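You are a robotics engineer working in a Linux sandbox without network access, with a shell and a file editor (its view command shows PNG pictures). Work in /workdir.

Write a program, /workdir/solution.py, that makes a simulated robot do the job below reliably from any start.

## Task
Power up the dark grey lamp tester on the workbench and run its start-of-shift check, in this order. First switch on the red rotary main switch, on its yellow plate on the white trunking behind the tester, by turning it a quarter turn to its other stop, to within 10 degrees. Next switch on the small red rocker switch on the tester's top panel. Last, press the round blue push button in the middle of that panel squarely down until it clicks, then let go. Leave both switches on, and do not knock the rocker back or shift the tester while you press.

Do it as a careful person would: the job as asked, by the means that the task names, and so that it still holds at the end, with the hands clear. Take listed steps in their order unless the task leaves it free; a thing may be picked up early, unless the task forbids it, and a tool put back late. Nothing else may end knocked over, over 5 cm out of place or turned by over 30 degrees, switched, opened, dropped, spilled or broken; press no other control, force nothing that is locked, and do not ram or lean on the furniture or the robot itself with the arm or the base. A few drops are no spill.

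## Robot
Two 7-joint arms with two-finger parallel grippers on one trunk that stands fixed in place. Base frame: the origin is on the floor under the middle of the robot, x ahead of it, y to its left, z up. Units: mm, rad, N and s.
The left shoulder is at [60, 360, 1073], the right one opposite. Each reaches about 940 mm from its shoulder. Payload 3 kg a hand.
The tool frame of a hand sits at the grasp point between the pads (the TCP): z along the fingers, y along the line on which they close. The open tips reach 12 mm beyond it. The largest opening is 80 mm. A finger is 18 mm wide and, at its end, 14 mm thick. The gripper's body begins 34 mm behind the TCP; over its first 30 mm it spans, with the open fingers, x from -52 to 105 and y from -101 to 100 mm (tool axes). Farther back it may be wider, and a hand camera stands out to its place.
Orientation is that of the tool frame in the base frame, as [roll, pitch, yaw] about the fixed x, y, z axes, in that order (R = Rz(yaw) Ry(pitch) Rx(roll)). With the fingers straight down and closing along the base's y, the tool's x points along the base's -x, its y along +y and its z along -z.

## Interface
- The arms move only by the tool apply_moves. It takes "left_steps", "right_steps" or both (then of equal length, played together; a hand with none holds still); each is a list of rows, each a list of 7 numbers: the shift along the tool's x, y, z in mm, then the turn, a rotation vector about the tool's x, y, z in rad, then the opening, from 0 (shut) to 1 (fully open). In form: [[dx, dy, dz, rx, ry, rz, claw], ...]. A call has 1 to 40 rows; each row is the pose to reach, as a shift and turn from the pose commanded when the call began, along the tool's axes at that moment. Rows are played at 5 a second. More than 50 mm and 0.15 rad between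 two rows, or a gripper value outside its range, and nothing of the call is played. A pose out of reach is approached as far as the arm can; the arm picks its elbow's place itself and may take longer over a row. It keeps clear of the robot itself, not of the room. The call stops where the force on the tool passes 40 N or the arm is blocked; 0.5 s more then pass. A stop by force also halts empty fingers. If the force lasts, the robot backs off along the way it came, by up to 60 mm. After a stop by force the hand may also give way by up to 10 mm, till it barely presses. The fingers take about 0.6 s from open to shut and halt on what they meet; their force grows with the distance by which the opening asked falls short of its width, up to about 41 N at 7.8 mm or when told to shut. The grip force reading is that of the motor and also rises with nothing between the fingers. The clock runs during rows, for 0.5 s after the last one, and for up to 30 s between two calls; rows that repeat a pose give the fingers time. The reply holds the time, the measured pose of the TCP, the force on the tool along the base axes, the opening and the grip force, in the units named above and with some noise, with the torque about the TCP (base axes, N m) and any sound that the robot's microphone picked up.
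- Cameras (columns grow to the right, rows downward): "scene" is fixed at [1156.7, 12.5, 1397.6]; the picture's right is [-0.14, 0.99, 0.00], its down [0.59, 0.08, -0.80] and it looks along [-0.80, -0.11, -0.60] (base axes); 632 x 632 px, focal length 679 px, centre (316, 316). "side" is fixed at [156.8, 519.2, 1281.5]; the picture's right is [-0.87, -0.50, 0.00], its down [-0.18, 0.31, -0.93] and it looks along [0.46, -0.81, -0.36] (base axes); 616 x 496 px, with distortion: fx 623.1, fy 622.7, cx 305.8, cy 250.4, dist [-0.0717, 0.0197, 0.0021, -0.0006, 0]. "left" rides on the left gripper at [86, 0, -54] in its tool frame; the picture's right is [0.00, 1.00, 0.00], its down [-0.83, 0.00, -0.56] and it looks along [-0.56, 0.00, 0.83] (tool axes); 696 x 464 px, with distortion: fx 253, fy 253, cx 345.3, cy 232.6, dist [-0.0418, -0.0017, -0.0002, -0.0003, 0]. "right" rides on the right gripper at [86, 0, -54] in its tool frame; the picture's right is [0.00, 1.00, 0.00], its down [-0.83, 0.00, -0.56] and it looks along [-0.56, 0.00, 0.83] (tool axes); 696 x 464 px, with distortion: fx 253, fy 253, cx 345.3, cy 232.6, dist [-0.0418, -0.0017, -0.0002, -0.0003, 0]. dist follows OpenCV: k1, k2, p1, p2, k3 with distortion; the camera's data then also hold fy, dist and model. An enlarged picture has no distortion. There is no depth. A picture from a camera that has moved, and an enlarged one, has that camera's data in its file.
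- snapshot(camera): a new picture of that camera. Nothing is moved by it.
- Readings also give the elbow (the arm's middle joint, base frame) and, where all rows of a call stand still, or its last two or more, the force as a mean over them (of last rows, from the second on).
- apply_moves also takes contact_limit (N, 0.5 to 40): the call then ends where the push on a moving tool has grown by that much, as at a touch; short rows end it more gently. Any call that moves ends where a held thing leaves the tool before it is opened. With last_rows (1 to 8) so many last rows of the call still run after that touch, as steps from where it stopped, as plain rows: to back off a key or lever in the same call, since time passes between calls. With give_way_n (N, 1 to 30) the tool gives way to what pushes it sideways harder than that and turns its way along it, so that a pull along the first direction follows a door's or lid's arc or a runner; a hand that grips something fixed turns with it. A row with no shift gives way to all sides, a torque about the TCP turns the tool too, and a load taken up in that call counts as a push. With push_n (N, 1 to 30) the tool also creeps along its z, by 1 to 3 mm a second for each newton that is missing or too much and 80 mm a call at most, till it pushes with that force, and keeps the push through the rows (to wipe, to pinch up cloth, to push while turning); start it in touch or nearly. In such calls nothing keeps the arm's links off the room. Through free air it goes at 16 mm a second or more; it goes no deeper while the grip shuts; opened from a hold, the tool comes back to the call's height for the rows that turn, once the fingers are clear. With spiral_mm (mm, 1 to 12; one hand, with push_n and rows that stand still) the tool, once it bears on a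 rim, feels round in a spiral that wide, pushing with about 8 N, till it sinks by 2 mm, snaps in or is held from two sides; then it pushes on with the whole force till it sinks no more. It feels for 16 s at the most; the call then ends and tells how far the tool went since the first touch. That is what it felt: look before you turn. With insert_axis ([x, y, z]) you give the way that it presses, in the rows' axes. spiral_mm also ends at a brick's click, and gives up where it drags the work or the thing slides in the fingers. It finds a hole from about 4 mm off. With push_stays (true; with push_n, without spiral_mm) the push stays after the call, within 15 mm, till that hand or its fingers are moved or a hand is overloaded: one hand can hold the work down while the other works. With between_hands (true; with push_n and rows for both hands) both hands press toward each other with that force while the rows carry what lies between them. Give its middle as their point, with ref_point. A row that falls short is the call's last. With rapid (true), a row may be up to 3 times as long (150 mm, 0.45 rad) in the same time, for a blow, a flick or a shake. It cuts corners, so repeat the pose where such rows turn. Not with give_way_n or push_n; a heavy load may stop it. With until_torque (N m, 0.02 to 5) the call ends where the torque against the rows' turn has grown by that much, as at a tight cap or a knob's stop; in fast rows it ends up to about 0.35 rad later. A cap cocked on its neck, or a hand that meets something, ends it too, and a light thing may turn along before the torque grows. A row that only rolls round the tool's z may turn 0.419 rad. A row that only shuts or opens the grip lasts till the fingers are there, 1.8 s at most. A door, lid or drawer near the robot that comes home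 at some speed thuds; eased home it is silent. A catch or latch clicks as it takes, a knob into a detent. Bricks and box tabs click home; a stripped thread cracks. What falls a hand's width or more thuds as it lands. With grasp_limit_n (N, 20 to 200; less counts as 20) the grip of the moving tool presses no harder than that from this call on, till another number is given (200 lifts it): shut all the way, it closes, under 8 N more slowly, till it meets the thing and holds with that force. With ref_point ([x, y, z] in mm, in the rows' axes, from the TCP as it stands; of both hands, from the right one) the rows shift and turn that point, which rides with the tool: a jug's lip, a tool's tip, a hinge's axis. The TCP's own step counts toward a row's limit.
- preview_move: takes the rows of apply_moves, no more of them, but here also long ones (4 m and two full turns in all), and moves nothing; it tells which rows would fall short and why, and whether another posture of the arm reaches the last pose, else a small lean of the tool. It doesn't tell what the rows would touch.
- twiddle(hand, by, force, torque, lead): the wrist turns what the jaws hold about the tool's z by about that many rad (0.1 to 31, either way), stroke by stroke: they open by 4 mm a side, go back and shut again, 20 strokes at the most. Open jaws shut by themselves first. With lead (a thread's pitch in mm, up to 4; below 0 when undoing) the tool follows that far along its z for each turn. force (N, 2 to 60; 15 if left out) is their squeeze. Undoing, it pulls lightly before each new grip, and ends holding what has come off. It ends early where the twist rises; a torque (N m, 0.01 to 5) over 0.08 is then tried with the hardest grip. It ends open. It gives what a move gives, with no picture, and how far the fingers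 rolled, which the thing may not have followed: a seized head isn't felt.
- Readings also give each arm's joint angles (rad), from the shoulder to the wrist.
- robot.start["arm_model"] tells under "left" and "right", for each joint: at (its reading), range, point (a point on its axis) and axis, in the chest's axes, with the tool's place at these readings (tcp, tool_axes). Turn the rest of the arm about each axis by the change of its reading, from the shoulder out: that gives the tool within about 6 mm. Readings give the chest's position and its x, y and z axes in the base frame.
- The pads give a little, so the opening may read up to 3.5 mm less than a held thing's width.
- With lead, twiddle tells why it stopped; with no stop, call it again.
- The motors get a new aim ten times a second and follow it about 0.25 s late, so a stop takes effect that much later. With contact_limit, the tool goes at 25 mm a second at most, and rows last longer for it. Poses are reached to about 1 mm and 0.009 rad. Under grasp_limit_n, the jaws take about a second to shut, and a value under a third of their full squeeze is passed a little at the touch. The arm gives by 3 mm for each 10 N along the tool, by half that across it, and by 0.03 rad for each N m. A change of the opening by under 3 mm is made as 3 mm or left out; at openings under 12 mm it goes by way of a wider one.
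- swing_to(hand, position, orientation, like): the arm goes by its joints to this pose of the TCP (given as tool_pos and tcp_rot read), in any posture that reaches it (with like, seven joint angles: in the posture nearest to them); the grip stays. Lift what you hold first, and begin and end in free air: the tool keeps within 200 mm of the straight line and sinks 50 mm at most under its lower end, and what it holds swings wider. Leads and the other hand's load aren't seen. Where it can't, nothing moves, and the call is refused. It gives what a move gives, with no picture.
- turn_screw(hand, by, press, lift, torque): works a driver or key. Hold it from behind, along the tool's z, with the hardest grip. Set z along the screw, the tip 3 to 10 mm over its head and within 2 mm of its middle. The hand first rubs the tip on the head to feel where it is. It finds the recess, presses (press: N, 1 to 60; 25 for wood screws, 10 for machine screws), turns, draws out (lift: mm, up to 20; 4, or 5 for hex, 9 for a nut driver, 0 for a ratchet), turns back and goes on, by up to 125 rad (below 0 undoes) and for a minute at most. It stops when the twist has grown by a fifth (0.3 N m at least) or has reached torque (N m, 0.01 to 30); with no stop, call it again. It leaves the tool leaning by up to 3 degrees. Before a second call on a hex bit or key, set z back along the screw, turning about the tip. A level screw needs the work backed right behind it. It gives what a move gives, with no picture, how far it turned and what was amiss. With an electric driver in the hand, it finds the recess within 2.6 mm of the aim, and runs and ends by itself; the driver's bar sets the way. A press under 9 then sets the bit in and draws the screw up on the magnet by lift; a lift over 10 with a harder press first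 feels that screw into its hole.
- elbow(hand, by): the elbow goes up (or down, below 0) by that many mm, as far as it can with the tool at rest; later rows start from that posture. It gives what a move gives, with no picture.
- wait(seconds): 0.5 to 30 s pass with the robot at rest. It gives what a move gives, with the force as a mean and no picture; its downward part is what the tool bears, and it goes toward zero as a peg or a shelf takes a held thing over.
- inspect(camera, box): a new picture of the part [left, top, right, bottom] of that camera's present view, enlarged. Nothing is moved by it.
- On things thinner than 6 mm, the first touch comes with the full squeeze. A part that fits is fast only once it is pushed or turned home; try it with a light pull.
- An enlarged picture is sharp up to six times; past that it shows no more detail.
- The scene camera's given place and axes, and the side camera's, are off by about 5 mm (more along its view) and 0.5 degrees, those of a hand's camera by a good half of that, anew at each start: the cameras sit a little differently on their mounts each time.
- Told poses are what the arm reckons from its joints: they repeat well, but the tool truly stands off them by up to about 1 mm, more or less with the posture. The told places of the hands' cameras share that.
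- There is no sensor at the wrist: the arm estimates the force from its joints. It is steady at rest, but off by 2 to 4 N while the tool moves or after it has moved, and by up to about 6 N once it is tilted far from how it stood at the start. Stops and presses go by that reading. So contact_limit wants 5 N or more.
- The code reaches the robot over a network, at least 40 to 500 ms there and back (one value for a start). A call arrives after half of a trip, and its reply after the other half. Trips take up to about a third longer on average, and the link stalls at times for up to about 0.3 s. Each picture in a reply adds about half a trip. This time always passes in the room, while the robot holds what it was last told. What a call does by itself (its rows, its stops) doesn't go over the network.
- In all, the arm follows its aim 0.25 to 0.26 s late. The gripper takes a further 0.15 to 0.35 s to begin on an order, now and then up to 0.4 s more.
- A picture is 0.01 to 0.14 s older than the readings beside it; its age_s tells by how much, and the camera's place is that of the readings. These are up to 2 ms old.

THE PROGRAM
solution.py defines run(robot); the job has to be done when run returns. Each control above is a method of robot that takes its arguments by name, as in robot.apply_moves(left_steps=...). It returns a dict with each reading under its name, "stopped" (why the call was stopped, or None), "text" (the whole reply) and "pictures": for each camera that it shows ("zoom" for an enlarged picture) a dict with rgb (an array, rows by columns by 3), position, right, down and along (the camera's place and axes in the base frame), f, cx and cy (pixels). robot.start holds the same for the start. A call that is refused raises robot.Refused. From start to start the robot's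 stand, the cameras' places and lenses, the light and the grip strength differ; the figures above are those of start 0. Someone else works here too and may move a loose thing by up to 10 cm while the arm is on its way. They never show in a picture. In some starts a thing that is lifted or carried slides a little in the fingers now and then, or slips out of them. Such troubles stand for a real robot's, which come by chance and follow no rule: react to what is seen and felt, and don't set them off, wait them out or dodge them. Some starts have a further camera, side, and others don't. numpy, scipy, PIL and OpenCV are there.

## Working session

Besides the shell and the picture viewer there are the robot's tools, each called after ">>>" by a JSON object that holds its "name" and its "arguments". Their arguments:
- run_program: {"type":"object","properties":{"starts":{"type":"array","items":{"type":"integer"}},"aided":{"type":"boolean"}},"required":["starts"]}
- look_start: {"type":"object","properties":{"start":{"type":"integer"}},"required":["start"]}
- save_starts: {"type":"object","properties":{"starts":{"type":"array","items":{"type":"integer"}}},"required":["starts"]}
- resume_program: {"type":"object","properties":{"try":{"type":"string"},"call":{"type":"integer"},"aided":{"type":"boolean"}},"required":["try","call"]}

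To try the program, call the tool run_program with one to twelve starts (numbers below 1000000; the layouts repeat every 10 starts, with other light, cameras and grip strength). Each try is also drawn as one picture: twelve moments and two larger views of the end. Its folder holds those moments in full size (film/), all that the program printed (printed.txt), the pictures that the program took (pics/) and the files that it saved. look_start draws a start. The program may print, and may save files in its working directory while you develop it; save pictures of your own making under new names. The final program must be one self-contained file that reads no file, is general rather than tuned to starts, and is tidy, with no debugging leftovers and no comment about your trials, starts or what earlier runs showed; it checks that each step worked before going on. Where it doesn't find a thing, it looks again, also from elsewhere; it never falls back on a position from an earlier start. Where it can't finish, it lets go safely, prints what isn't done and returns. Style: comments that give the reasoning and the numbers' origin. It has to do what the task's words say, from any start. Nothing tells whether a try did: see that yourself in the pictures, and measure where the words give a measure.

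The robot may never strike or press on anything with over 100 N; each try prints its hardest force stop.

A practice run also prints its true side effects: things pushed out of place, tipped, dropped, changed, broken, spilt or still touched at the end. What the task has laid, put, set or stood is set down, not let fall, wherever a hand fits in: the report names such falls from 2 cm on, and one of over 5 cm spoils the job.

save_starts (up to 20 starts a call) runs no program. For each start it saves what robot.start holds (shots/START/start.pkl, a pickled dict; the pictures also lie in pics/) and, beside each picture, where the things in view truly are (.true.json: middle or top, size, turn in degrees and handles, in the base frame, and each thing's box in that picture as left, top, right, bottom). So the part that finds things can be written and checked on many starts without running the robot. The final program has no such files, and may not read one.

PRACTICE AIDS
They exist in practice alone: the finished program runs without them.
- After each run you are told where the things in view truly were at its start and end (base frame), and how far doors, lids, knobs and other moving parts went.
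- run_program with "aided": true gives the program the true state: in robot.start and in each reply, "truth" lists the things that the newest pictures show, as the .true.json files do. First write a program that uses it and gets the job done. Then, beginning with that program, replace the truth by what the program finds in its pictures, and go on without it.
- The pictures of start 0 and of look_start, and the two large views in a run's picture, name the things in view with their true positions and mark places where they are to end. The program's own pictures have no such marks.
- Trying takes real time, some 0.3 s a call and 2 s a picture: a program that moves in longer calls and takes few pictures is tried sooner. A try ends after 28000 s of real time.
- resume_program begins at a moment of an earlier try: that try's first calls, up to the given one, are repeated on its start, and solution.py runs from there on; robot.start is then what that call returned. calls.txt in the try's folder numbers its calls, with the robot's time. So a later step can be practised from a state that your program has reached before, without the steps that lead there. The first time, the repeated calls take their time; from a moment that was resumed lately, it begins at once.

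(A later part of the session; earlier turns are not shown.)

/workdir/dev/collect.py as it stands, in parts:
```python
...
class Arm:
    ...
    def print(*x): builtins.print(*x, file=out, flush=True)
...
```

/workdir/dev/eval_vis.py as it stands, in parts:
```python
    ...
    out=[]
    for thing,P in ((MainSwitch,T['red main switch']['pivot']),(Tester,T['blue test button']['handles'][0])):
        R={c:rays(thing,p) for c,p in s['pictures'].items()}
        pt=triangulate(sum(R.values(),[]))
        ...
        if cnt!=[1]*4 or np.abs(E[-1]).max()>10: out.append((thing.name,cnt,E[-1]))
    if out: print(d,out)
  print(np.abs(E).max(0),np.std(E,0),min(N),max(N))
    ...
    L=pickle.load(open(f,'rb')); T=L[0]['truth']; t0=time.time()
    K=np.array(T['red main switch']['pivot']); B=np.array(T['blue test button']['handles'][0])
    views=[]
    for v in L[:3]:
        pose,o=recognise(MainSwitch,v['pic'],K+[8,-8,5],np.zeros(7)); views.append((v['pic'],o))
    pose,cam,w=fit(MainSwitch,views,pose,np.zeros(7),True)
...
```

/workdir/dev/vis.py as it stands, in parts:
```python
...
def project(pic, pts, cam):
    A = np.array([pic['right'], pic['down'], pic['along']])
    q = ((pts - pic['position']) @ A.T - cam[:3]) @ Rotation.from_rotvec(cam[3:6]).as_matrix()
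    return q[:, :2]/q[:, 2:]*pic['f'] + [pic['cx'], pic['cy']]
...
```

View /tmp/a.png

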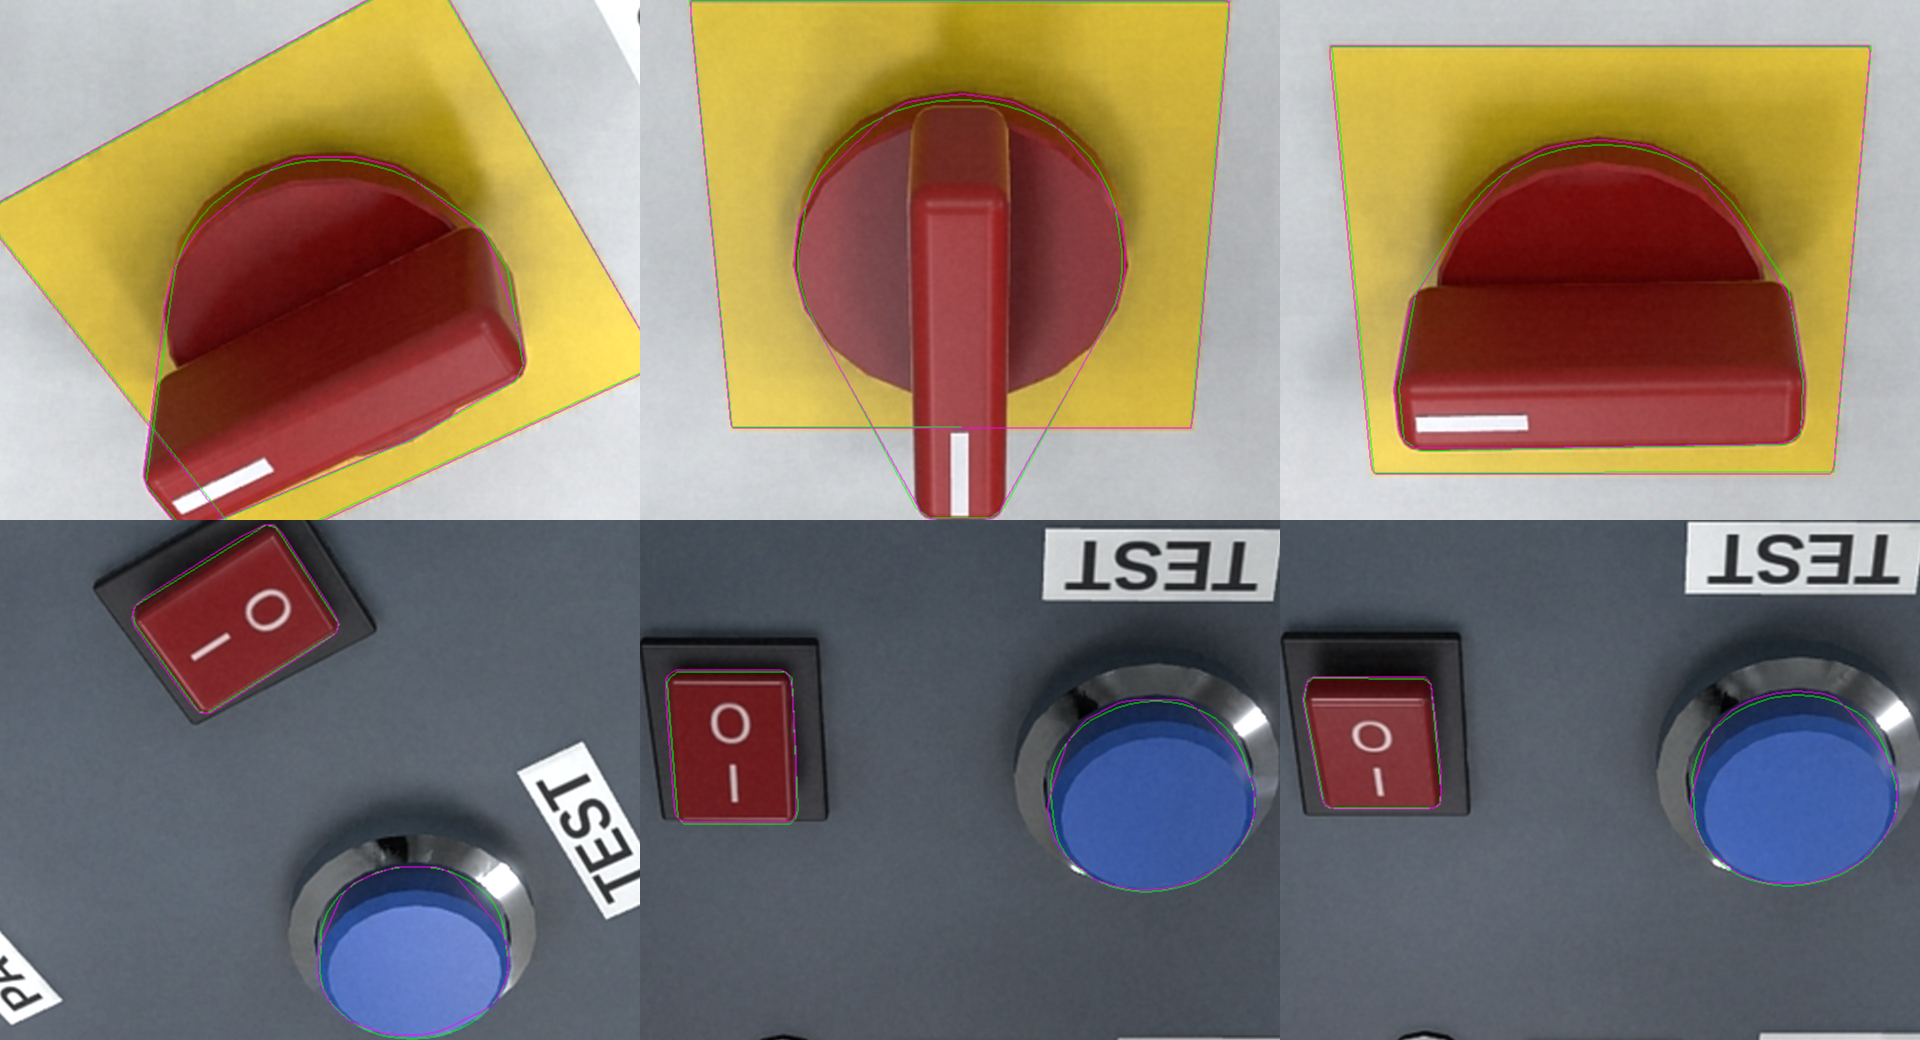

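```bash
cd /workdir; cat > solution.py <<'EOF'
"""Power up the lamp tester and run its check: main switch, rocker, test button.

The main switch and the tester are found by colour in the overview pictures and
triangulated.  One hand then hovers over each and fits the outlines of its parts
in close pictures, which gives their place and the state of the switch.  Every
control is worked under a force or torque limit and looked at again afterwards.

Units: mm, rad, N.  The fingers always point down.  A yaw is a turn about the
vertical, anticlockwise from above; at yaw 0 the fingers close along the base's y.
"""
from itertools import combinations, product

import cv2
import numpy as np
from scipy.optimize import least_squares
from scipy.spatial.transform import Rotation

UP = np.array([0.0, 0.0, 1.0])
QUARTER_TURN = np.pi / 2

# The gripper and its camera, from the robot's description.
FINGERS_DOWN = np.diag([-1.0, 1.0, -1.0])       # the tool's axes at yaw 0
FULL_OPENING = 80.0
TIP_LENGTH = 12.0                               # fingertips beyond the TCP
FINGER_WIDTH = 18.0                             # along the tool's x
UP_IN_CAMERA = np.array([0.0, 0.56, -0.83])     # with the fingers down

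# Measured sizes of the main switch; heights are above its plate.
PLATE_SIDE = 46.0
DISC_RADIUS, DISC_TOP = 14.5, 6.5
BAR_LENGTH, BAR_WIDTH, BAR_TOP = 33.0, 8.0, 22.0

# Measured sizes of the tester's controls.  Its frame lies midway between them,
# level with the button's top; x points to the rocker's "I" end, which stands up
# while the tester is off.
BUTTON_TOP = np.array([2.0, 22.5, 0.0])
BUTTON_RADIUS, BUTTON_HEIGHT = 10.7, 6.5
ROCKER_PIVOT = np.array([-2.0, -22.5, -8.3])
ROCKER_LENGTH, ROCKER_WIDTH, ROCKER_TOP = 17.0, 13.0, 3.0
ROCKER_TILT = np.radians(12)                    # each way from level


class Trouble(Exception):
    """The job cannot go on."""


def about_y(angle):
    return Rotation.from_rotvec([0, angle, 0]).as_matrix()


def about_z(angle):
    return Rotation.from_rotvec([0, 0, angle]).as_matrix()


def wrap(angle, period):
    """The angle less whole periods, as near to zero as that gets it."""
    return (angle + period / 2) % period - period / 2


def rms(values):
    return np.sqrt(np.mean(np.square(values)))


# ------------------------------------------------------------------ colours

# Hue range (degrees) and least saturation.  The grey panel has a blue hue at a
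# saturation of about 0.2, so blue needs more; a sheen thins red down to 0.3.
COLOURS = {"red": (-25, 22, 0.28), "yellow": (28, 65, 0.40), "blue": (208, 245, 0.38)}


def to_hsv(rgb):
    """Hue, saturation and value, with the colour cast of the light greys taken out."""
    image = cv2.GaussianBlur(rgb.astype(np.float32), (0, 0), 0.7)
    high, low = image.max(axis=2), image.min(axis=2)
    grey = (high - low < 0.33 * high) & (high > 40) & (high < 245)
    if grey.sum() > 500:
        light = image[grey & (high >= np.percentile(high[grey], 60))]
        image /= np.median(light / light.mean(axis=1, keepdims=True), axis=0)
    return cv2.cvtColor(image, cv2.COLOR_RGB2HSV)


def hull(points):
    return cv2.convexHull(points.astype(np.float32))[:, 0]


def middle(outline):
    moments = cv2.moments(outline)
    return np.array([moments["m10"], moments["m01"]]) / moments["m00"]


def span(outline):
    return 2 * cv2.minEnclosingCircle(outline)[1]


def patches(hsv, colour):
    """Outlines of a colour's patches; convex, so marks and glints on them don't matter."""
    first, last, least = COLOURS[colour]
    hue, saturation, value = cv2.split(hsv)
    mask = ((hue - first) % 360 <= last - first) & (saturation > least)
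    mask &= saturation * value > 14             # in near black, colour is only grain
    contours, _ = cv2.findContours(mask.astype(np.uint8), cv2.RETR_EXTERNAL,
                                   cv2.CHAIN_APPROX_SIMPLE)
    outlines = [hull(contour[:, 0]) for contour in contours]
    return [outline for outline in outlines if cv2.contourArea(outline) >= 8]


# ------------------------------------------------------------------ the two things

def ring(radius, height):
    angles = np.linspace(0, 2 * np.pi, 48, endpoint=False)
    return np.array([(radius * np.cos(a), radius * np.sin(a), height) for a in angles])


def block(length, width, bottom, top, bevel):
    """The corners of a block whose upright and upper edges are bevelled."""
    x, y = length / 2, width / 2
    corner = np.array([(x - bevel, y, bottom), (x, y - bevel, bottom),
                       (x - bevel, y, top - bevel), (x, y - bevel, top - bevel),
                       (x - bevel, y - bevel, top)])
    return np.vstack([corner * (sx, sy, 1) for sx, sy in product((-1, 1), repeat=2)])


class MainSwitch:
    """The red knob on its yellow plate.  Pose: x, y, z, the plate's yaw, the bar's yaw."""

    name = "the main switch"
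    size = PLATE_SIDE * np.sqrt(2)              # across the first of its shapes
    # Where fits start from: the plate repeats every 90 degrees, the bar every 180.
    first_angles = np.radians(list(product((0, 45), (0, 45, 90, 135))))
    lever_range = np.inf
    plate = block(PLATE_SIDE, PLATE_SIDE, 0, 0, 0)
    knob = np.vstack([ring(DISC_RADIUS, 1.7), ring(DISC_RADIUS, DISC_TOP),
                      block(BAR_LENGTH, BAR_WIDTH, DISC_TOP, BAR_TOP, 1.3)])

    @classmethod
    def shapes(cls, pose):
        return [cls.plate @ about_z(pose[3]).T + pose[:3], cls.knob @ about_z(pose[4]).T + pose[:3]]

    @staticmethod
    def sightings(hsv):
        """Outlines [plate, knob] of each red patch that has a small yellow one round it."""
        yellows, found = patches(hsv, "yellow"), []
        for knob in patches(hsv, "red"):
            spot, width = middle(knob), span(knob)
            # The knob may cut the plate into pieces, all within 1.6 of its widths.
            pieces = [piece for piece in yellows if span(piece) > 0.25 * width
                      and np.linalg.norm(piece - spot, axis=1).max() < 1.6 * width]
            if not pieces:
                continue
            plate = hull(np.vstack(pieces))
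            on_plate = cv2.pointPolygonTest(plate, spot.tolist(), True) > -0.1 * width
            # Seen square on, the plate has three times the knob's area; aslant, less.
            if on_plate and 0.8 < cv2.contourArea(plate) / cv2.contourArea(knob) < 4:
                found.append([plate, knob])
        return found


class Tester:
    """The tester's button and rocker.  Pose: x, y, z, its yaw, the rocker's tilt (on: > 0)."""

    name = "the tester"
    size = 2 * BUTTON_RADIUS
    first_angles = np.radians([(yaw, 0) for yaw in range(-135, 181, 45)])
    lever_range = 2 * ROCKER_TILT               # or a rocker upside down would fit too
    button = BUTTON_TOP + np.vstack([ring(BUTTON_RADIUS, -BUTTON_HEIGHT),
                                     ring(BUTTON_RADIUS, -1.4), ring(BUTTON_RADIUS - 1.4, 0)])
    rocker = block(ROCKER_LENGTH, ROCKER_WIDTH, -0.3, ROCKER_TOP, 0.7)

    @staticmethod
    def to_base(pose, points):
        return points @ about_z(pose[3]).T + pose[:3]

    @classmethod
    def shapes(cls, pose):
        rocker = cls.rocker @ about_y(pose[4]).T + ROCKER_PIVOT
        return [cls.to_base(pose, cls.button), cls.to_base(pose, rocker)]

    @staticmethod
    def sightings(hsv):
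        """Outlines [button, rocker] of each blue patch with a smaller red one beside it."""
        found = []
        for button, rocker in product(patches(hsv, "blue"), patches(hsv, "red")):
            # Seen square on, they are 2.1 buttons apart, the rocker has 0.6 of the
            # button's area, and 0.58 of the way across there is bare panel.
            apart = np.linalg.norm(middle(rocker) - middle(button)) / span(button)
            areas = cv2.contourArea(rocker) / cv2.contourArea(button)
            column, row = np.round(0.42 * middle(button) + 0.58 * middle(rocker)).astype(int)
            grey_between = hsv[row, column, 1] < 0.38
            if 0.5 < apart < 3.2 and 0.12 < areas < 1.5 and grey_between:
                found.append([button, rocker])
        return found


# ------------------------------------------------------------------ rough place

def camera_axes(picture):
    return np.array([picture["right"], picture["down"], picture["along"]])


def directions(picture, pixels):
    """Unit vectors, in the base frame, from the camera through these pixels."""
    focal = [picture["f"], picture.get("fy", picture["f"])]
    flat = (pixels.astype(float) - [picture["cx"], picture["cy"]]) / focal
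    if "dist" in picture:
        flat = cv2.undistortPoints(flat[:, None], np.eye(3), np.array(picture["dist"], float))[:, 0]
    vectors = np.column_stack([flat, np.ones(len(flat))]) @ camera_axes(picture)
    return vectors / np.linalg.norm(vectors, axis=1, keepdims=True)


def rays(thing, pictures):
    """For each sighting: the camera's place, the direction, and the distance by its size."""
    found = []
    for picture in pictures:
        for outlines in thing.sightings(to_hsv(picture["rgb"])):
            direction = directions(picture, np.array([middle(o) for o in outlines])).sum(axis=0)
            rim = directions(picture, outlines[0])
            angular_size = np.linalg.norm(rim[:, None] - rim, axis=2).max()
            found.append((np.array(picture["position"]), direction / np.linalg.norm(direction),
                          thing.size / angular_size))
    return found


def nearest_point(some_rays):
    across = [np.eye(3) - np.outer(direction, direction) for _, direction, _ in some_rays]
    return np.linalg.solve(sum(across), sum(a @ ray[0] for a, ray in zip(across, some_rays)))


def triangulate(all_rays):
    """The point that most rays agree on, or None."""

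    def agrees(ray, point):
        origin, direction, distance = ray
        along = (point - origin) @ direction
        # A camera may be off by 5 mm and 0.5 degrees: allow twice that.  The size is
        # only a rough check, since blur and a slanting view change it.
        return (np.linalg.norm(point - origin - along * direction) < 10 + 0.017 * along
                and 0.6 < along / distance < 1.5)

    best = []
    for pair in combinations(all_rays, 2):
        if np.linalg.norm(np.cross(pair[0][1], pair[1][1])) < 0.3:
            continue                            # too near to parallel to give a depth
        point = nearest_point(pair)
        if all(agrees(ray, point) for ray in pair):
            best = max(best, [ray for ray in all_rays if agrees(ray, point)], key=len)
    return nearest_point(best) if best else None


# ------------------------------------------------------------------ exact place

ALL_ROUND = np.array([(np.cos(a), np.sin(a)) for a in np.arange(32) * np.pi / 16]).T

# How far a hand camera may sit from where it says: shift and turn in its own axes.
CAMERA_SPREAD = np.array([3.0, 3.0, 4.0, 0.005, 0.005, 0.005])
# Reflections blur an outline by up to half a millimetre; a misfit of twice that
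# means a hidden part, another object, or a thing that was moved between views.
WORST_MISFIT = 0.9


def project(points, picture, camera_error):
    """Pixels of base-frame points in an enlarged (undistorted) picture."""
    local = (points - picture["position"]) @ camera_axes(picture).T - camera_error[:3]
    local = local @ Rotation.from_rotvec(camera_error[3:]).as_matrix()
    return picture["f"] * local[:, :2] / local[:, 2:] + [picture["cx"], picture["cy"]]


def misfit(shape, outline, picture, camera_error):
    """By how many mm the shape reaches beyond the outline, in directions all round."""
    mm_per_pixel = np.linalg.norm(shape.mean(axis=0) - picture["position"]) / picture["f"]
    reach = (project(shape, picture, camera_error) @ ALL_ROUND).max(axis=0)
    return (reach - (outline @ ALL_ROUND).max(axis=0)) * mm_per_pixel


def fit(thing, views, pose, camera_error, calibrate=False):
    """Fit the pose to views (picture, outlines); returns pose, camera error, worst misfit.

    With calibrate, the camera's error is fitted too.  It turns with the hand while
    the thing stays, so views from several yaws tell the two apart, but for height.
    """

    def unpack(x):
        return x[:5], x[5:] * CAMERA_SPREAD if calibrate else camera_error

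    def misfits(x):
        trial_pose, trial_error = unpack(x)
        shapes = thing.shapes(trial_pose)
        return [misfit(shape, outline, picture, trial_error) for picture, outlines in views
                for shape, outline in zip(shapes, outlines)]

    first = np.append(pose, camera_error / CAMERA_SPREAD) if calibrate else pose
    limits = np.full(len(first), np.inf)
    limits[4] = thing.lever_range
    # The camera's error counts as a misfit too, which keeps it as small as the views allow.
    best = least_squares(lambda x: np.concatenate([*misfits(x), x[5:]]), first,
                         bounds=(-limits, limits), x_scale="jac", max_nfev=40).x
    return *unpack(best), max(map(rms, misfits(best)))


def recognise(thing, picture, near, camera_error):
    """The sighting that best has the thing's shape, as (pose, outlines), or None."""
    best, least = None, WORST_MISFIT
    for outlines, angles in product(thing.sightings(to_hsv(picture["rgb"])), thing.first_angles):
        pose, _, worst = fit(thing, [(picture, outlines)], np.append(near, angles), camera_error)
        if worst < least:
            best, least = (pose, outlines), worst
    return best


# ------------------------------------------------------------------ moving a hand

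class Hand:
    """One arm, moved to base-frame places with the fingers down."""

    def __init__(self, robot, side):
        self.robot, self.side = robot, side
        self.reading = robot.start
        self.home = self.position
        self.outward = 1 if side == "left" else -1
        self.opening = min(self.reading[f"{side}_opening"], FULL_OPENING)
        self.yaw = 0.0
        self.follow_yaw()

    @property
    def position(self):
        return np.array(self.reading[f"{self.side}_tool_pos"], float)

    @property
    def axes(self):
        return Rotation.from_euler("xyz", self.reading[f"{self.side}_tcp_rot"]).as_matrix()

    def follow_yaw(self):
        """Count the yaw on past half a turn, so that the wrist is never wound up."""
        closing_line = self.axes[:, 1]
        self.yaw += wrap(np.arctan2(-closing_line[0], closing_line[1]) - self.yaw, 2 * np.pi)

    def stretch(self, place):
        """How far the place is from this arm's shoulder, on the level."""
        start = self.robot.start
        shoulder = np.add(start["chest position"], start["arm_model"][self.side]["point"][0])
        return np.linalg.norm((place - shoulder)[:2])

    def play(self, rows, **limits):
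        """Play rows of shift and turn at the present opening; True if the call was stopped."""
        steps = [[*map(float, row), self.opening / FULL_OPENING] for row in rows]
        self.reading = self.robot.apply_moves(**{f"{self.side}_steps": steps}, **limits)
        self.follow_yaw()
        return bool(self.reading["stopped"])

    def heard_click(self):
        return "click" in str(self.reading.get("heard"))

    def line(self, position, yaw, step):
        """Rows along a straight line; the last is repeated so that the arm comes to rest."""
        shift = self.axes.T @ (position - self.position)
        turn = Rotation.from_matrix(self.axes.T @ about_z(yaw) @ FINGERS_DOWN).as_rotvec()
        count = int(max(np.linalg.norm(shift) / step, np.linalg.norm(turn) / 0.12)) + 1
        return [np.append(shift, turn) * min(k / count, 1) for k in range(1, count + 2)]

    def move(self, position, yaw=None):
        """Go straight through free air, at 35 mm and 0.12 rad a row (50 and 0.15 may be)."""
        yaw = self.yaw if yaw is None else yaw
        if abs(yaw - self.yaw) > 2.5:           # one call would take the short way round
            self.move((self.position + position) / 2, (self.yaw + yaw) / 2)
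        if self.play(self.line(position, yaw, 35)):
            raise Trouble(f"the {self.side} arm was stopped on its way: {self.reading['stopped']}")
        if np.linalg.norm(self.position - position) > 8:
            raise Trouble(f"the {self.side} arm does not reach {np.round(position)}")

    def travel(self, position, yaw):
        """As move, but a long way starts by rising or ends by sinking, to pass over things."""
        if np.linalg.norm((position - self.position)[:2]) > 60:
            climb = np.clip(position[2] - self.position[2], -100, 100)
            if climb > 0:
                self.move(self.position + climb * UP)
            else:
                self.move(position - climb * UP, yaw)
        self.move(position, yaw)

    def push_down(self, position, yaw, force):
        """Sink toward the position; True if that force was met first.

        At 1.2 mm a row the hand runs on by 1.5 mm in the 0.25 s that a stop takes,
        which adds 5 N.
        """
        return self.play(self.line(position, yaw, 1.2), contact_limit=force)

    def set_opening(self, opening):
        """Move the fingers and wait for them: up to 0.75 s to begin and 0.6 s on the way."""
        self.opening = opening
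        self.play(np.zeros((5, 6)))
        return self.reading[f"{self.side}_opening"]

    def twist(self, angle, torque):
        """Change the yaw on the spot, slowly over the first and last 0.2 rad: stops lie there."""
        size, turned, rows = abs(angle), 0.0, []
        while turned < size:
            turned = min(size, turned + (0.08 if 0.2 <= turned < size - 0.25 else 0.02))
            rows.append([0, 0, 0, 0, 0, -np.sign(angle) * turned])      # the tool's z is down
        self.play(rows[:40], until_torque=torque)

    def yaw_along(self, direction, turn=0.0):
        """The gripper is alike after half a turn: the nearest such yaw that leaves the
        wrist room for the turn to follow."""
        clockwise, anticlockwise = self.reading.get(
            f"{self.side} joints allow a turn about the tool's z of", (np.pi, -np.pi))
        lowest, highest = self.yaw - clockwise, self.yaw - anticlockwise
        nearest = self.yaw + wrap(direction - self.yaw, np.pi)
        return min((nearest, nearest + np.pi, nearest - np.pi),
                   key=lambda yaw: max(0, lowest - yaw - min(turn, 0), yaw + max(turn, 0) - highest))

    def close_picture(self, half_height):
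        """The middle of this hand's view, enlarged; half_height in pixels of the whole view."""
        whole = self.robot.start["pictures"][self.side]
        x, y, half_width = whole["cx"], whole["cy"], 1.5 * half_height
        box = [round(edge) for edge in (x - half_width, y - half_height,
                                        x + half_width, y + half_height)]
        return self.robot.inspect(camera=self.side, box=box)["pictures"]["zoom"]


# ------------------------------------------------------------------ the job

# The hand camera's axis crosses the tool's 74 mm beyond the TCP, so from this height
# a thing lies in the middle of the picture, and the tips clear the knob by 46 mm.
LOOK_HEIGHT = 80.0
# Yaws to look from.  Those past the number needed are spares, should a glint spoil a view.
CALIBRATION_YAWS, CALIBRATION_VIEWS = np.radians([60, -60, 0, 30, -30]), 3
LOOK_YAWS, LOOK_VIEWS = np.radians([-45, 0, 45, -20, 20]), 2
# Until something has been touched, heights may be off by 2.5 times the camera's spread.
HEIGHT_SLACK = 10.0
# 7 mm free on each side of the bar, yet the tips still come down on the disc.
AROUND_BAR = BAR_WIDTH + 14


class Job:
    """The three steps, and what has been learnt on the way."""

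    def __init__(self, robot):
        self.robot = robot
        self.left_to_do = ["switch on the main switch", "switch on the rocker",
                           "press the test button"]
        self.camera_error = np.zeros(6)
        self.calibrated = False
        pictures = robot.start["pictures"].values()
        self.places = {thing: triangulate(rays(thing, pictures)) for thing in (MainSwitch, Tester)}
        # One hand does it all, so one calibration serves: the one that stretches less.
        known = [place for place in self.places.values() if place is not None]
        self.hand, self.idle_hand = sorted(
            (Hand(robot, "left"), Hand(robot, "right")),
            key=lambda hand: max(map(hand.stretch, known), default=0))

    def make_room(self):
        """The idle hand draws back in front of its own shoulder, out of the other's way."""
        idle = self.idle_hand
        x, y, z = idle.position
        idle.move(np.array([min(x, 450), idle.outward * max(idle.outward * y, 400), z]))

    def withdraw(self):
        self.hand.move(self.hand.position + 40 * UP)
        self.hand.travel(self.hand.home, 0.0)

    # -------------------------------------------------------------- looking

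    def search(self, thing):
        """Look afresh with every camera, the hand at several places as high as it began."""
        found = []
        for x, y in ((480, 150), (480, -50), (600, 50), (350, 50)):
            self.hand.travel(np.array([x, self.hand.outward * y, self.hand.home[2]]), 0.0)
            found += rays(thing, (self.robot.snapshot(camera=name)["pictures"][name]
                                  for name in self.robot.start["pictures"]))
            place = triangulate(found)
            if place is not None:
                return place
        raise Trouble(f"{thing.name} is nowhere to be seen")

    def look_closely(self, thing, place):
        """The thing's pose from close views that agree with each other, or None."""
        calibrate = not self.calibrated
        yaws, needed = (CALIBRATION_YAWS, CALIBRATION_VIEWS) if calibrate else (LOOK_YAWS, LOOK_VIEWS)
        views = []
        for yaw in yaws:
            self.hand.travel(place + LOOK_HEIGHT * UP, yaw)
            picture = self.hand.close_picture(90)       # takes in 50 mm round the place
            seen = recognise(thing, picture, place, self.camera_error)
            if seen is None:
                continue
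            pose, outlines = seen
            place = pose[:3]
            views.append((picture, outlines))
            if len(views) >= needed:
                pose, error, worst = fit(thing, views[-needed:], pose, self.camera_error, calibrate)
                if worst < WORST_MISFIT:
                    self.camera_error, self.calibrated = error, True
                    return pose
        return None

    def measure(self, thing):
        """The thing's pose as it is now; if it has gone from its place, it is sought anew."""
        place = self.places[thing]
        for _ in range(3):
            pose = self.look_closely(thing, self.search(thing) if place is None else place)
            if pose is not None:
                self.places[thing] = pose[:3]
                return pose
            place = None
        raise Trouble(f"{thing.name} cannot be made out from close by")

    def tester_still_at(self, pose):
        """A last glance past the fingers, which may hide one of the two controls."""
        picture = self.hand.close_picture(130)
        hsv = to_hsv(picture["rgb"])
        # A misfit of 1.8 mm is a shift of 2.5 mm, which the rocker still forgives.
        return any(rms(misfit(shape, outline, picture, self.camera_error)) < 1.8
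                   for shape, colour in zip(Tester.shapes(pose), ("blue", "red"))
                   for outline in patches(hsv, colour))

    # -------------------------------------------------------------- the main switch

    def turn_knob(self, pose, angle, torque):
        """Take the knob by its bar, turn it and let go; False if the bar was not got hold of."""
        hand = self.hand
        yaw = hand.yaw_along(pose[4], angle)
        on_disc = pose[:3] + (DISC_TOP + TIP_LENGTH) * UP
        above = on_disc + (BAR_TOP - DISC_TOP + HEIGHT_SLACK) * UP
        hand.opening = AROUND_BAR
        hand.move(on_disc + 60 * UP, yaw)
        hand.move(above, yaw)
        try:
            # 7 N lies safely above the 4 N by which the force reading errs in motion.
            touched = hand.push_down(on_disc - HEIGHT_SLACK * UP, yaw, 7)
            height_error = hand.position[2] - on_disc[2]
            if not touched or height_error > HEIGHT_SLACK:      # beside the knob, or on its bar
                return False
            # The touch tells the one part of the camera's error that pictures cannot.
            self.camera_error[:3] += height_error * UP_IN_CAMERA
            hand.move(on_disc + (height_error + 2) * UP, yaw)   # just off the disc
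            if abs(hand.set_opening(0.0) - BAR_WIDTH) > 4:      # the pads give up to 3.5 mm
                return False
            hand.twist(angle, torque)
            return True
        finally:
            hand.set_opening(AROUND_BAR)
            hand.move(above + 30 * UP)

    def switch_on_main(self):
        """Turn the knob to its other stop, and see in pictures how far it went."""
        pose = self.measure(MainSwitch)
        off_yaw, turned = pose[4], 0.0
        way = -1                                # such switches go on clockwise, as a rule
        # The torque reading wanders by 0.3 N m; a stiff knob gets a little more later.
        for torque in (0.6, 0.6, 0.9, 0.9):
            # Two degrees over take up the arm's give, so that the stop is reached.
            held = self.turn_knob(pose, way * (QUARTER_TURN - turned + np.radians(2)), torque)
            pose = self.measure(MainSwitch)
            # The bar is alike after half a turn: read its turn between -45 and 135 degrees.
            turned = wrap(way * (pose[4] - off_yaw) - np.pi / 4, np.pi) + np.pi / 4
            if abs(turned - QUARTER_TURN) < np.radians(5):      # half of what is allowed
                print(f"Main switch on: turned by {np.degrees(turned):.0f} degrees.")
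                self.left_to_do.pop(0)
                return
            if held and turned < np.radians(10):                # it rests on the stop that way
                way, turned = -way, -turned
        raise Trouble(f"the main switch turned by only {np.degrees(turned):.0f} degrees")

    # -------------------------------------------------------------- the tester

    def press(self, pose, spot):
        """Press straight down on a spot of the tester with shut fingers; True if it clicked."""
        hand = self.hand
        yaw = hand.yaw_along(pose[3])
        touching = Tester.to_base(pose, spot) + TIP_LENGTH * UP
        hand.move(touching + 50 * UP, yaw)
        hand.move(touching + 12 * UP, yaw)
        try:
            if not self.tester_still_at(pose):
                return False
            # Both controls bottom out within 4 mm.  Press harder only if no click came.
            for force in (10, 20, 30):
                met = hand.push_down(touching - (4 + HEIGHT_SLACK) * UP, yaw, force)
                if hand.heard_click() or not met:
                    break
            return hand.heard_click()
        finally:
            hand.move(touching + 50 * UP, yaw)

    def run_tester(self):
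        """Rocker, then button, with a new look before and after each press."""
        # The fingers are longer than the rocker, so they stand off toward the "I" end
        # with their edge 3.5 mm past the pivot: about halfway along the raised half.
        raised_end = ROCKER_TOP + ROCKER_LENGTH / 2 * np.sin(ROCKER_TILT)
        rocker_spot = ROCKER_PIVOT + [3.5 + FINGER_WIDTH / 2, 0, raised_end]
        self.hand.opening = 0.0                 # they shut on the way over
        pressed_at = None
        for _ in range(8):                      # three rounds do it, the rest are retries
            pose = self.measure(Tester)
            if pose[4] < 0:
                self.left_to_do = ["switch on the rocker", "press the test button"]
                pressed_at = None               # a test without power does not count
                self.press(pose, rocker_spot)
            elif pressed_at is None:
                self.left_to_do = ["press the test button"]
                if self.press(pose, BUTTON_TOP):
                    pressed_at = pose[:3]
            else:
                shift = np.linalg.norm((pose[:3] - pressed_at)[:2])
                print(f"Rocker on, test button clicked and let go; "
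                      f"the tester stands {shift:.1f} mm from where it stood before that.")
                self.left_to_do = []
                return
        raise Trouble("the tester's controls do not answer to pressing")


def run(robot):
    job = Job(robot)
    try:
        job.make_room()
        job.switch_on_main()
        job.run_tester()
    except (Trouble, robot.Refused) as trouble:
        print(f"Stopped: {trouble}.  Not done: {', '.join(job.left_to_do)}.")
    try:
        job.withdraw()
    except (Trouble, robot.Refused) as trouble:
        print(f"The hand could not go all the way back: {trouble}.")
EOF
python3 - <<'EOF'
s=open('/workdir/dev/eval_vis.py').read()
s=s.replace("(Tester,T['blue test button']['handles'][0])","(Tester,np.array(T['blue test button']['handles'][0])-BUTTON_TOP)").replace("rays(thing,p)","rays(thing,[p])").replace("np.zeros(7)","np.zeros(6)").replace("B=np.array(T['blue test button']['handles'][0])","B=np.array(T['blue test button']['handles'][0])-BUTTON_TOP")
s=s.replace("if out: print(d,out)","if out and '-v' in sys.argv: print(d,out)")
open('/workdir/dev/eval_vis.py','w').write(s)
EOF
python3 dev/eval_vis.py coarse fine | cut -c1-230
```

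```text
[ 7.7   6.   11.42] [2.38 2.49 5.09] 0.709189818620481 7.305481193404095
005_start6/ K [ 0.85 -0.69  4.49] [0.15 0.44] 0.43 cam [ 0.26  0.28 -0.06 -0.27  0.1   0.03] 0.3
   bar on [0.2, 0.1] [  0.    0.2  -0.   -0.  -11.3] 0.33[-0.3  0.1  0.6  0.1 -9.7] 0.26[-0.5  0.1  0.5  0.3 -7.1] 0.22[-0.2  0.2  0.4  0.2 10.5] 0.24[-0.4 -0.2  0.3  0.2 11. ] 0.22
006_start1/ K [ 0.27 -0.22  2.19] [0.26 0.39] 0.32 cam [-0.26 -0.22 -0.47 -0.21 -0.17 -0.06] 0.3
   bar on [0.3, 0.2] [  0.2   0.4  -0.1  -0.  -10.3] 0.41[ 0.  -0.1  0.8  0.2 -9.6] 0.24[-0.3 -0.3  0.5  0.3 -6.9] 0.28[ 0.   0.   0.4  0.3 10.6] 0.23[-0.2  0.   0.6  0.2 11. ] 0.26
006_start14 K [-1.26 -0.11 -1.62] [-0.22 -0.17] 0.33 cam [-0.7   0.16 -0.11 -0.48 -0.27 -0.06] 0.3
   bar on [0.1, -0.3] [  0.1   0.    0.   -0.4 -10.7] 0.41[ 0.1  0.5  1.2 -0.3 -9.6] 0.23[-0.8  0.3  1.1 -0.2 -5.7] 0.22[ 0.   0.5  1.  -0.2 10.8] 0.21[-0.4  0.1  0.8 -0.2 11.8] 0.24
006_start2/ K [-0.68 -0.49 -3.57] [-0.27 -0.02] 0.36 cam [ 0.31  0.16 -0.07 -0.37  0.09  0.03] 0.3
   bar on [0.0, -0.3] [  0.3   0.5   0.1  -0.4 -10.5] 0.35[-0.2 -0.2  1.  -0.4 -9.3] 0.24[-0.4 -0.4  0.6 -0.2 -6.5] 0.24[-0.  -0.3  0.7 -0.2 10.9] 0.24[ 0.1  0.1  0.3 -0.3 11.2] 0.25
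006_start3/ K [ 0.43 -0.01 -0.13] [-0.2 -0.1] 0.31 cam [ 0.7   0.2  -0.07 -0.13  0.24  0.04] 0.3
   bar on [0.0, -0.3] [  0.3   0.2  -0.2  -0.3 -10.8] 0.34[ 0.   0.2  0.6 -0.2 -9.6] 0.26[-0.  -0.3  0.4 -0.1 -6.4] 0.25[ 0.2 -0.1  0.5 -0.2 11.4] 0.24[ 0.  -0.1  0.2 -0.  10.9] 0.25
006_start4/ K [ 0.28  0.71 -4.54] [-0.13 -0.27] 0.32 cam [-0.34 -0.53 -0.8  -0.28 -0.18 -0.05] 0.3
   bar on [-0.2, -0.2] [  0.1   0.    0.2  -0.4 -11.2] 0.34[ -0.1   0.4   1.1  -0.2 -10. ] 0.22[-0.7  0.   1.4 -0.2 -4.4] 0.21[-0.2  0.5  0.8 -0.2 10.1] 0.21[-0.7 -0.   1.2 -0.2 11.8] 0.21
006_start5/ K [-0.09 -1.1  -2.12] [0.32 0.36] 0.33 cam [-0.8   0.31  0.03 -0.34 -0.17  0.03] 0.3
   bar on [0.8, 0.4] [ -0.1   0.3   0.2   0.1 -10.9] 0.3[-0.6  0.7  1.4  0.5 -9.2] 0.22[-0.7  0.1  0.9  0.6 -5.4] 0.21[-0.4  0.5  1.4  0.4 11.1] 0.22[-0.7  0.1  0.9  0.5 12.3] 0.21
006_start7/ K [1.09 0.78 2.85] [-0.07  0.17] 0.35 cam [-0.43  0.56  0.34 -0.23 -0.2  -0.01] 0.3
   bar on [-0.2, 0.0] [ -0.1   0.1   0.   -0.2 -10.6] 0.36[ -0.3  -0.    0.4   0.1 -10.7] 0.22[-0.5 -0.   0.7  0.  -6.1] 0.24[-0.2  0.   0.3  0.1 10.7] 0.2[-0.4 -0.1  0.5  0.  11. ] 0.25
006_start9/ K [0.94 0.46 4.69] [0.43 0.41] 0.33 cam [ 0.13  0.14 -0.   -0.02  0.16  0.1 ] 0.3
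   bar on [0.6, 0.5] [ 0.3  0.1 -0.3  0.5 -9.9] 0.22[-0.2  0.3  0.7  0.3 -9.7] 0.28[-0.2  0.   0.6  0.5 -7.1] 0.27[ 0.  -0.1  0.8  0.3 10.8] 0.26[-0.1 -0.   0.4  0.5 10.7] 0.29
```

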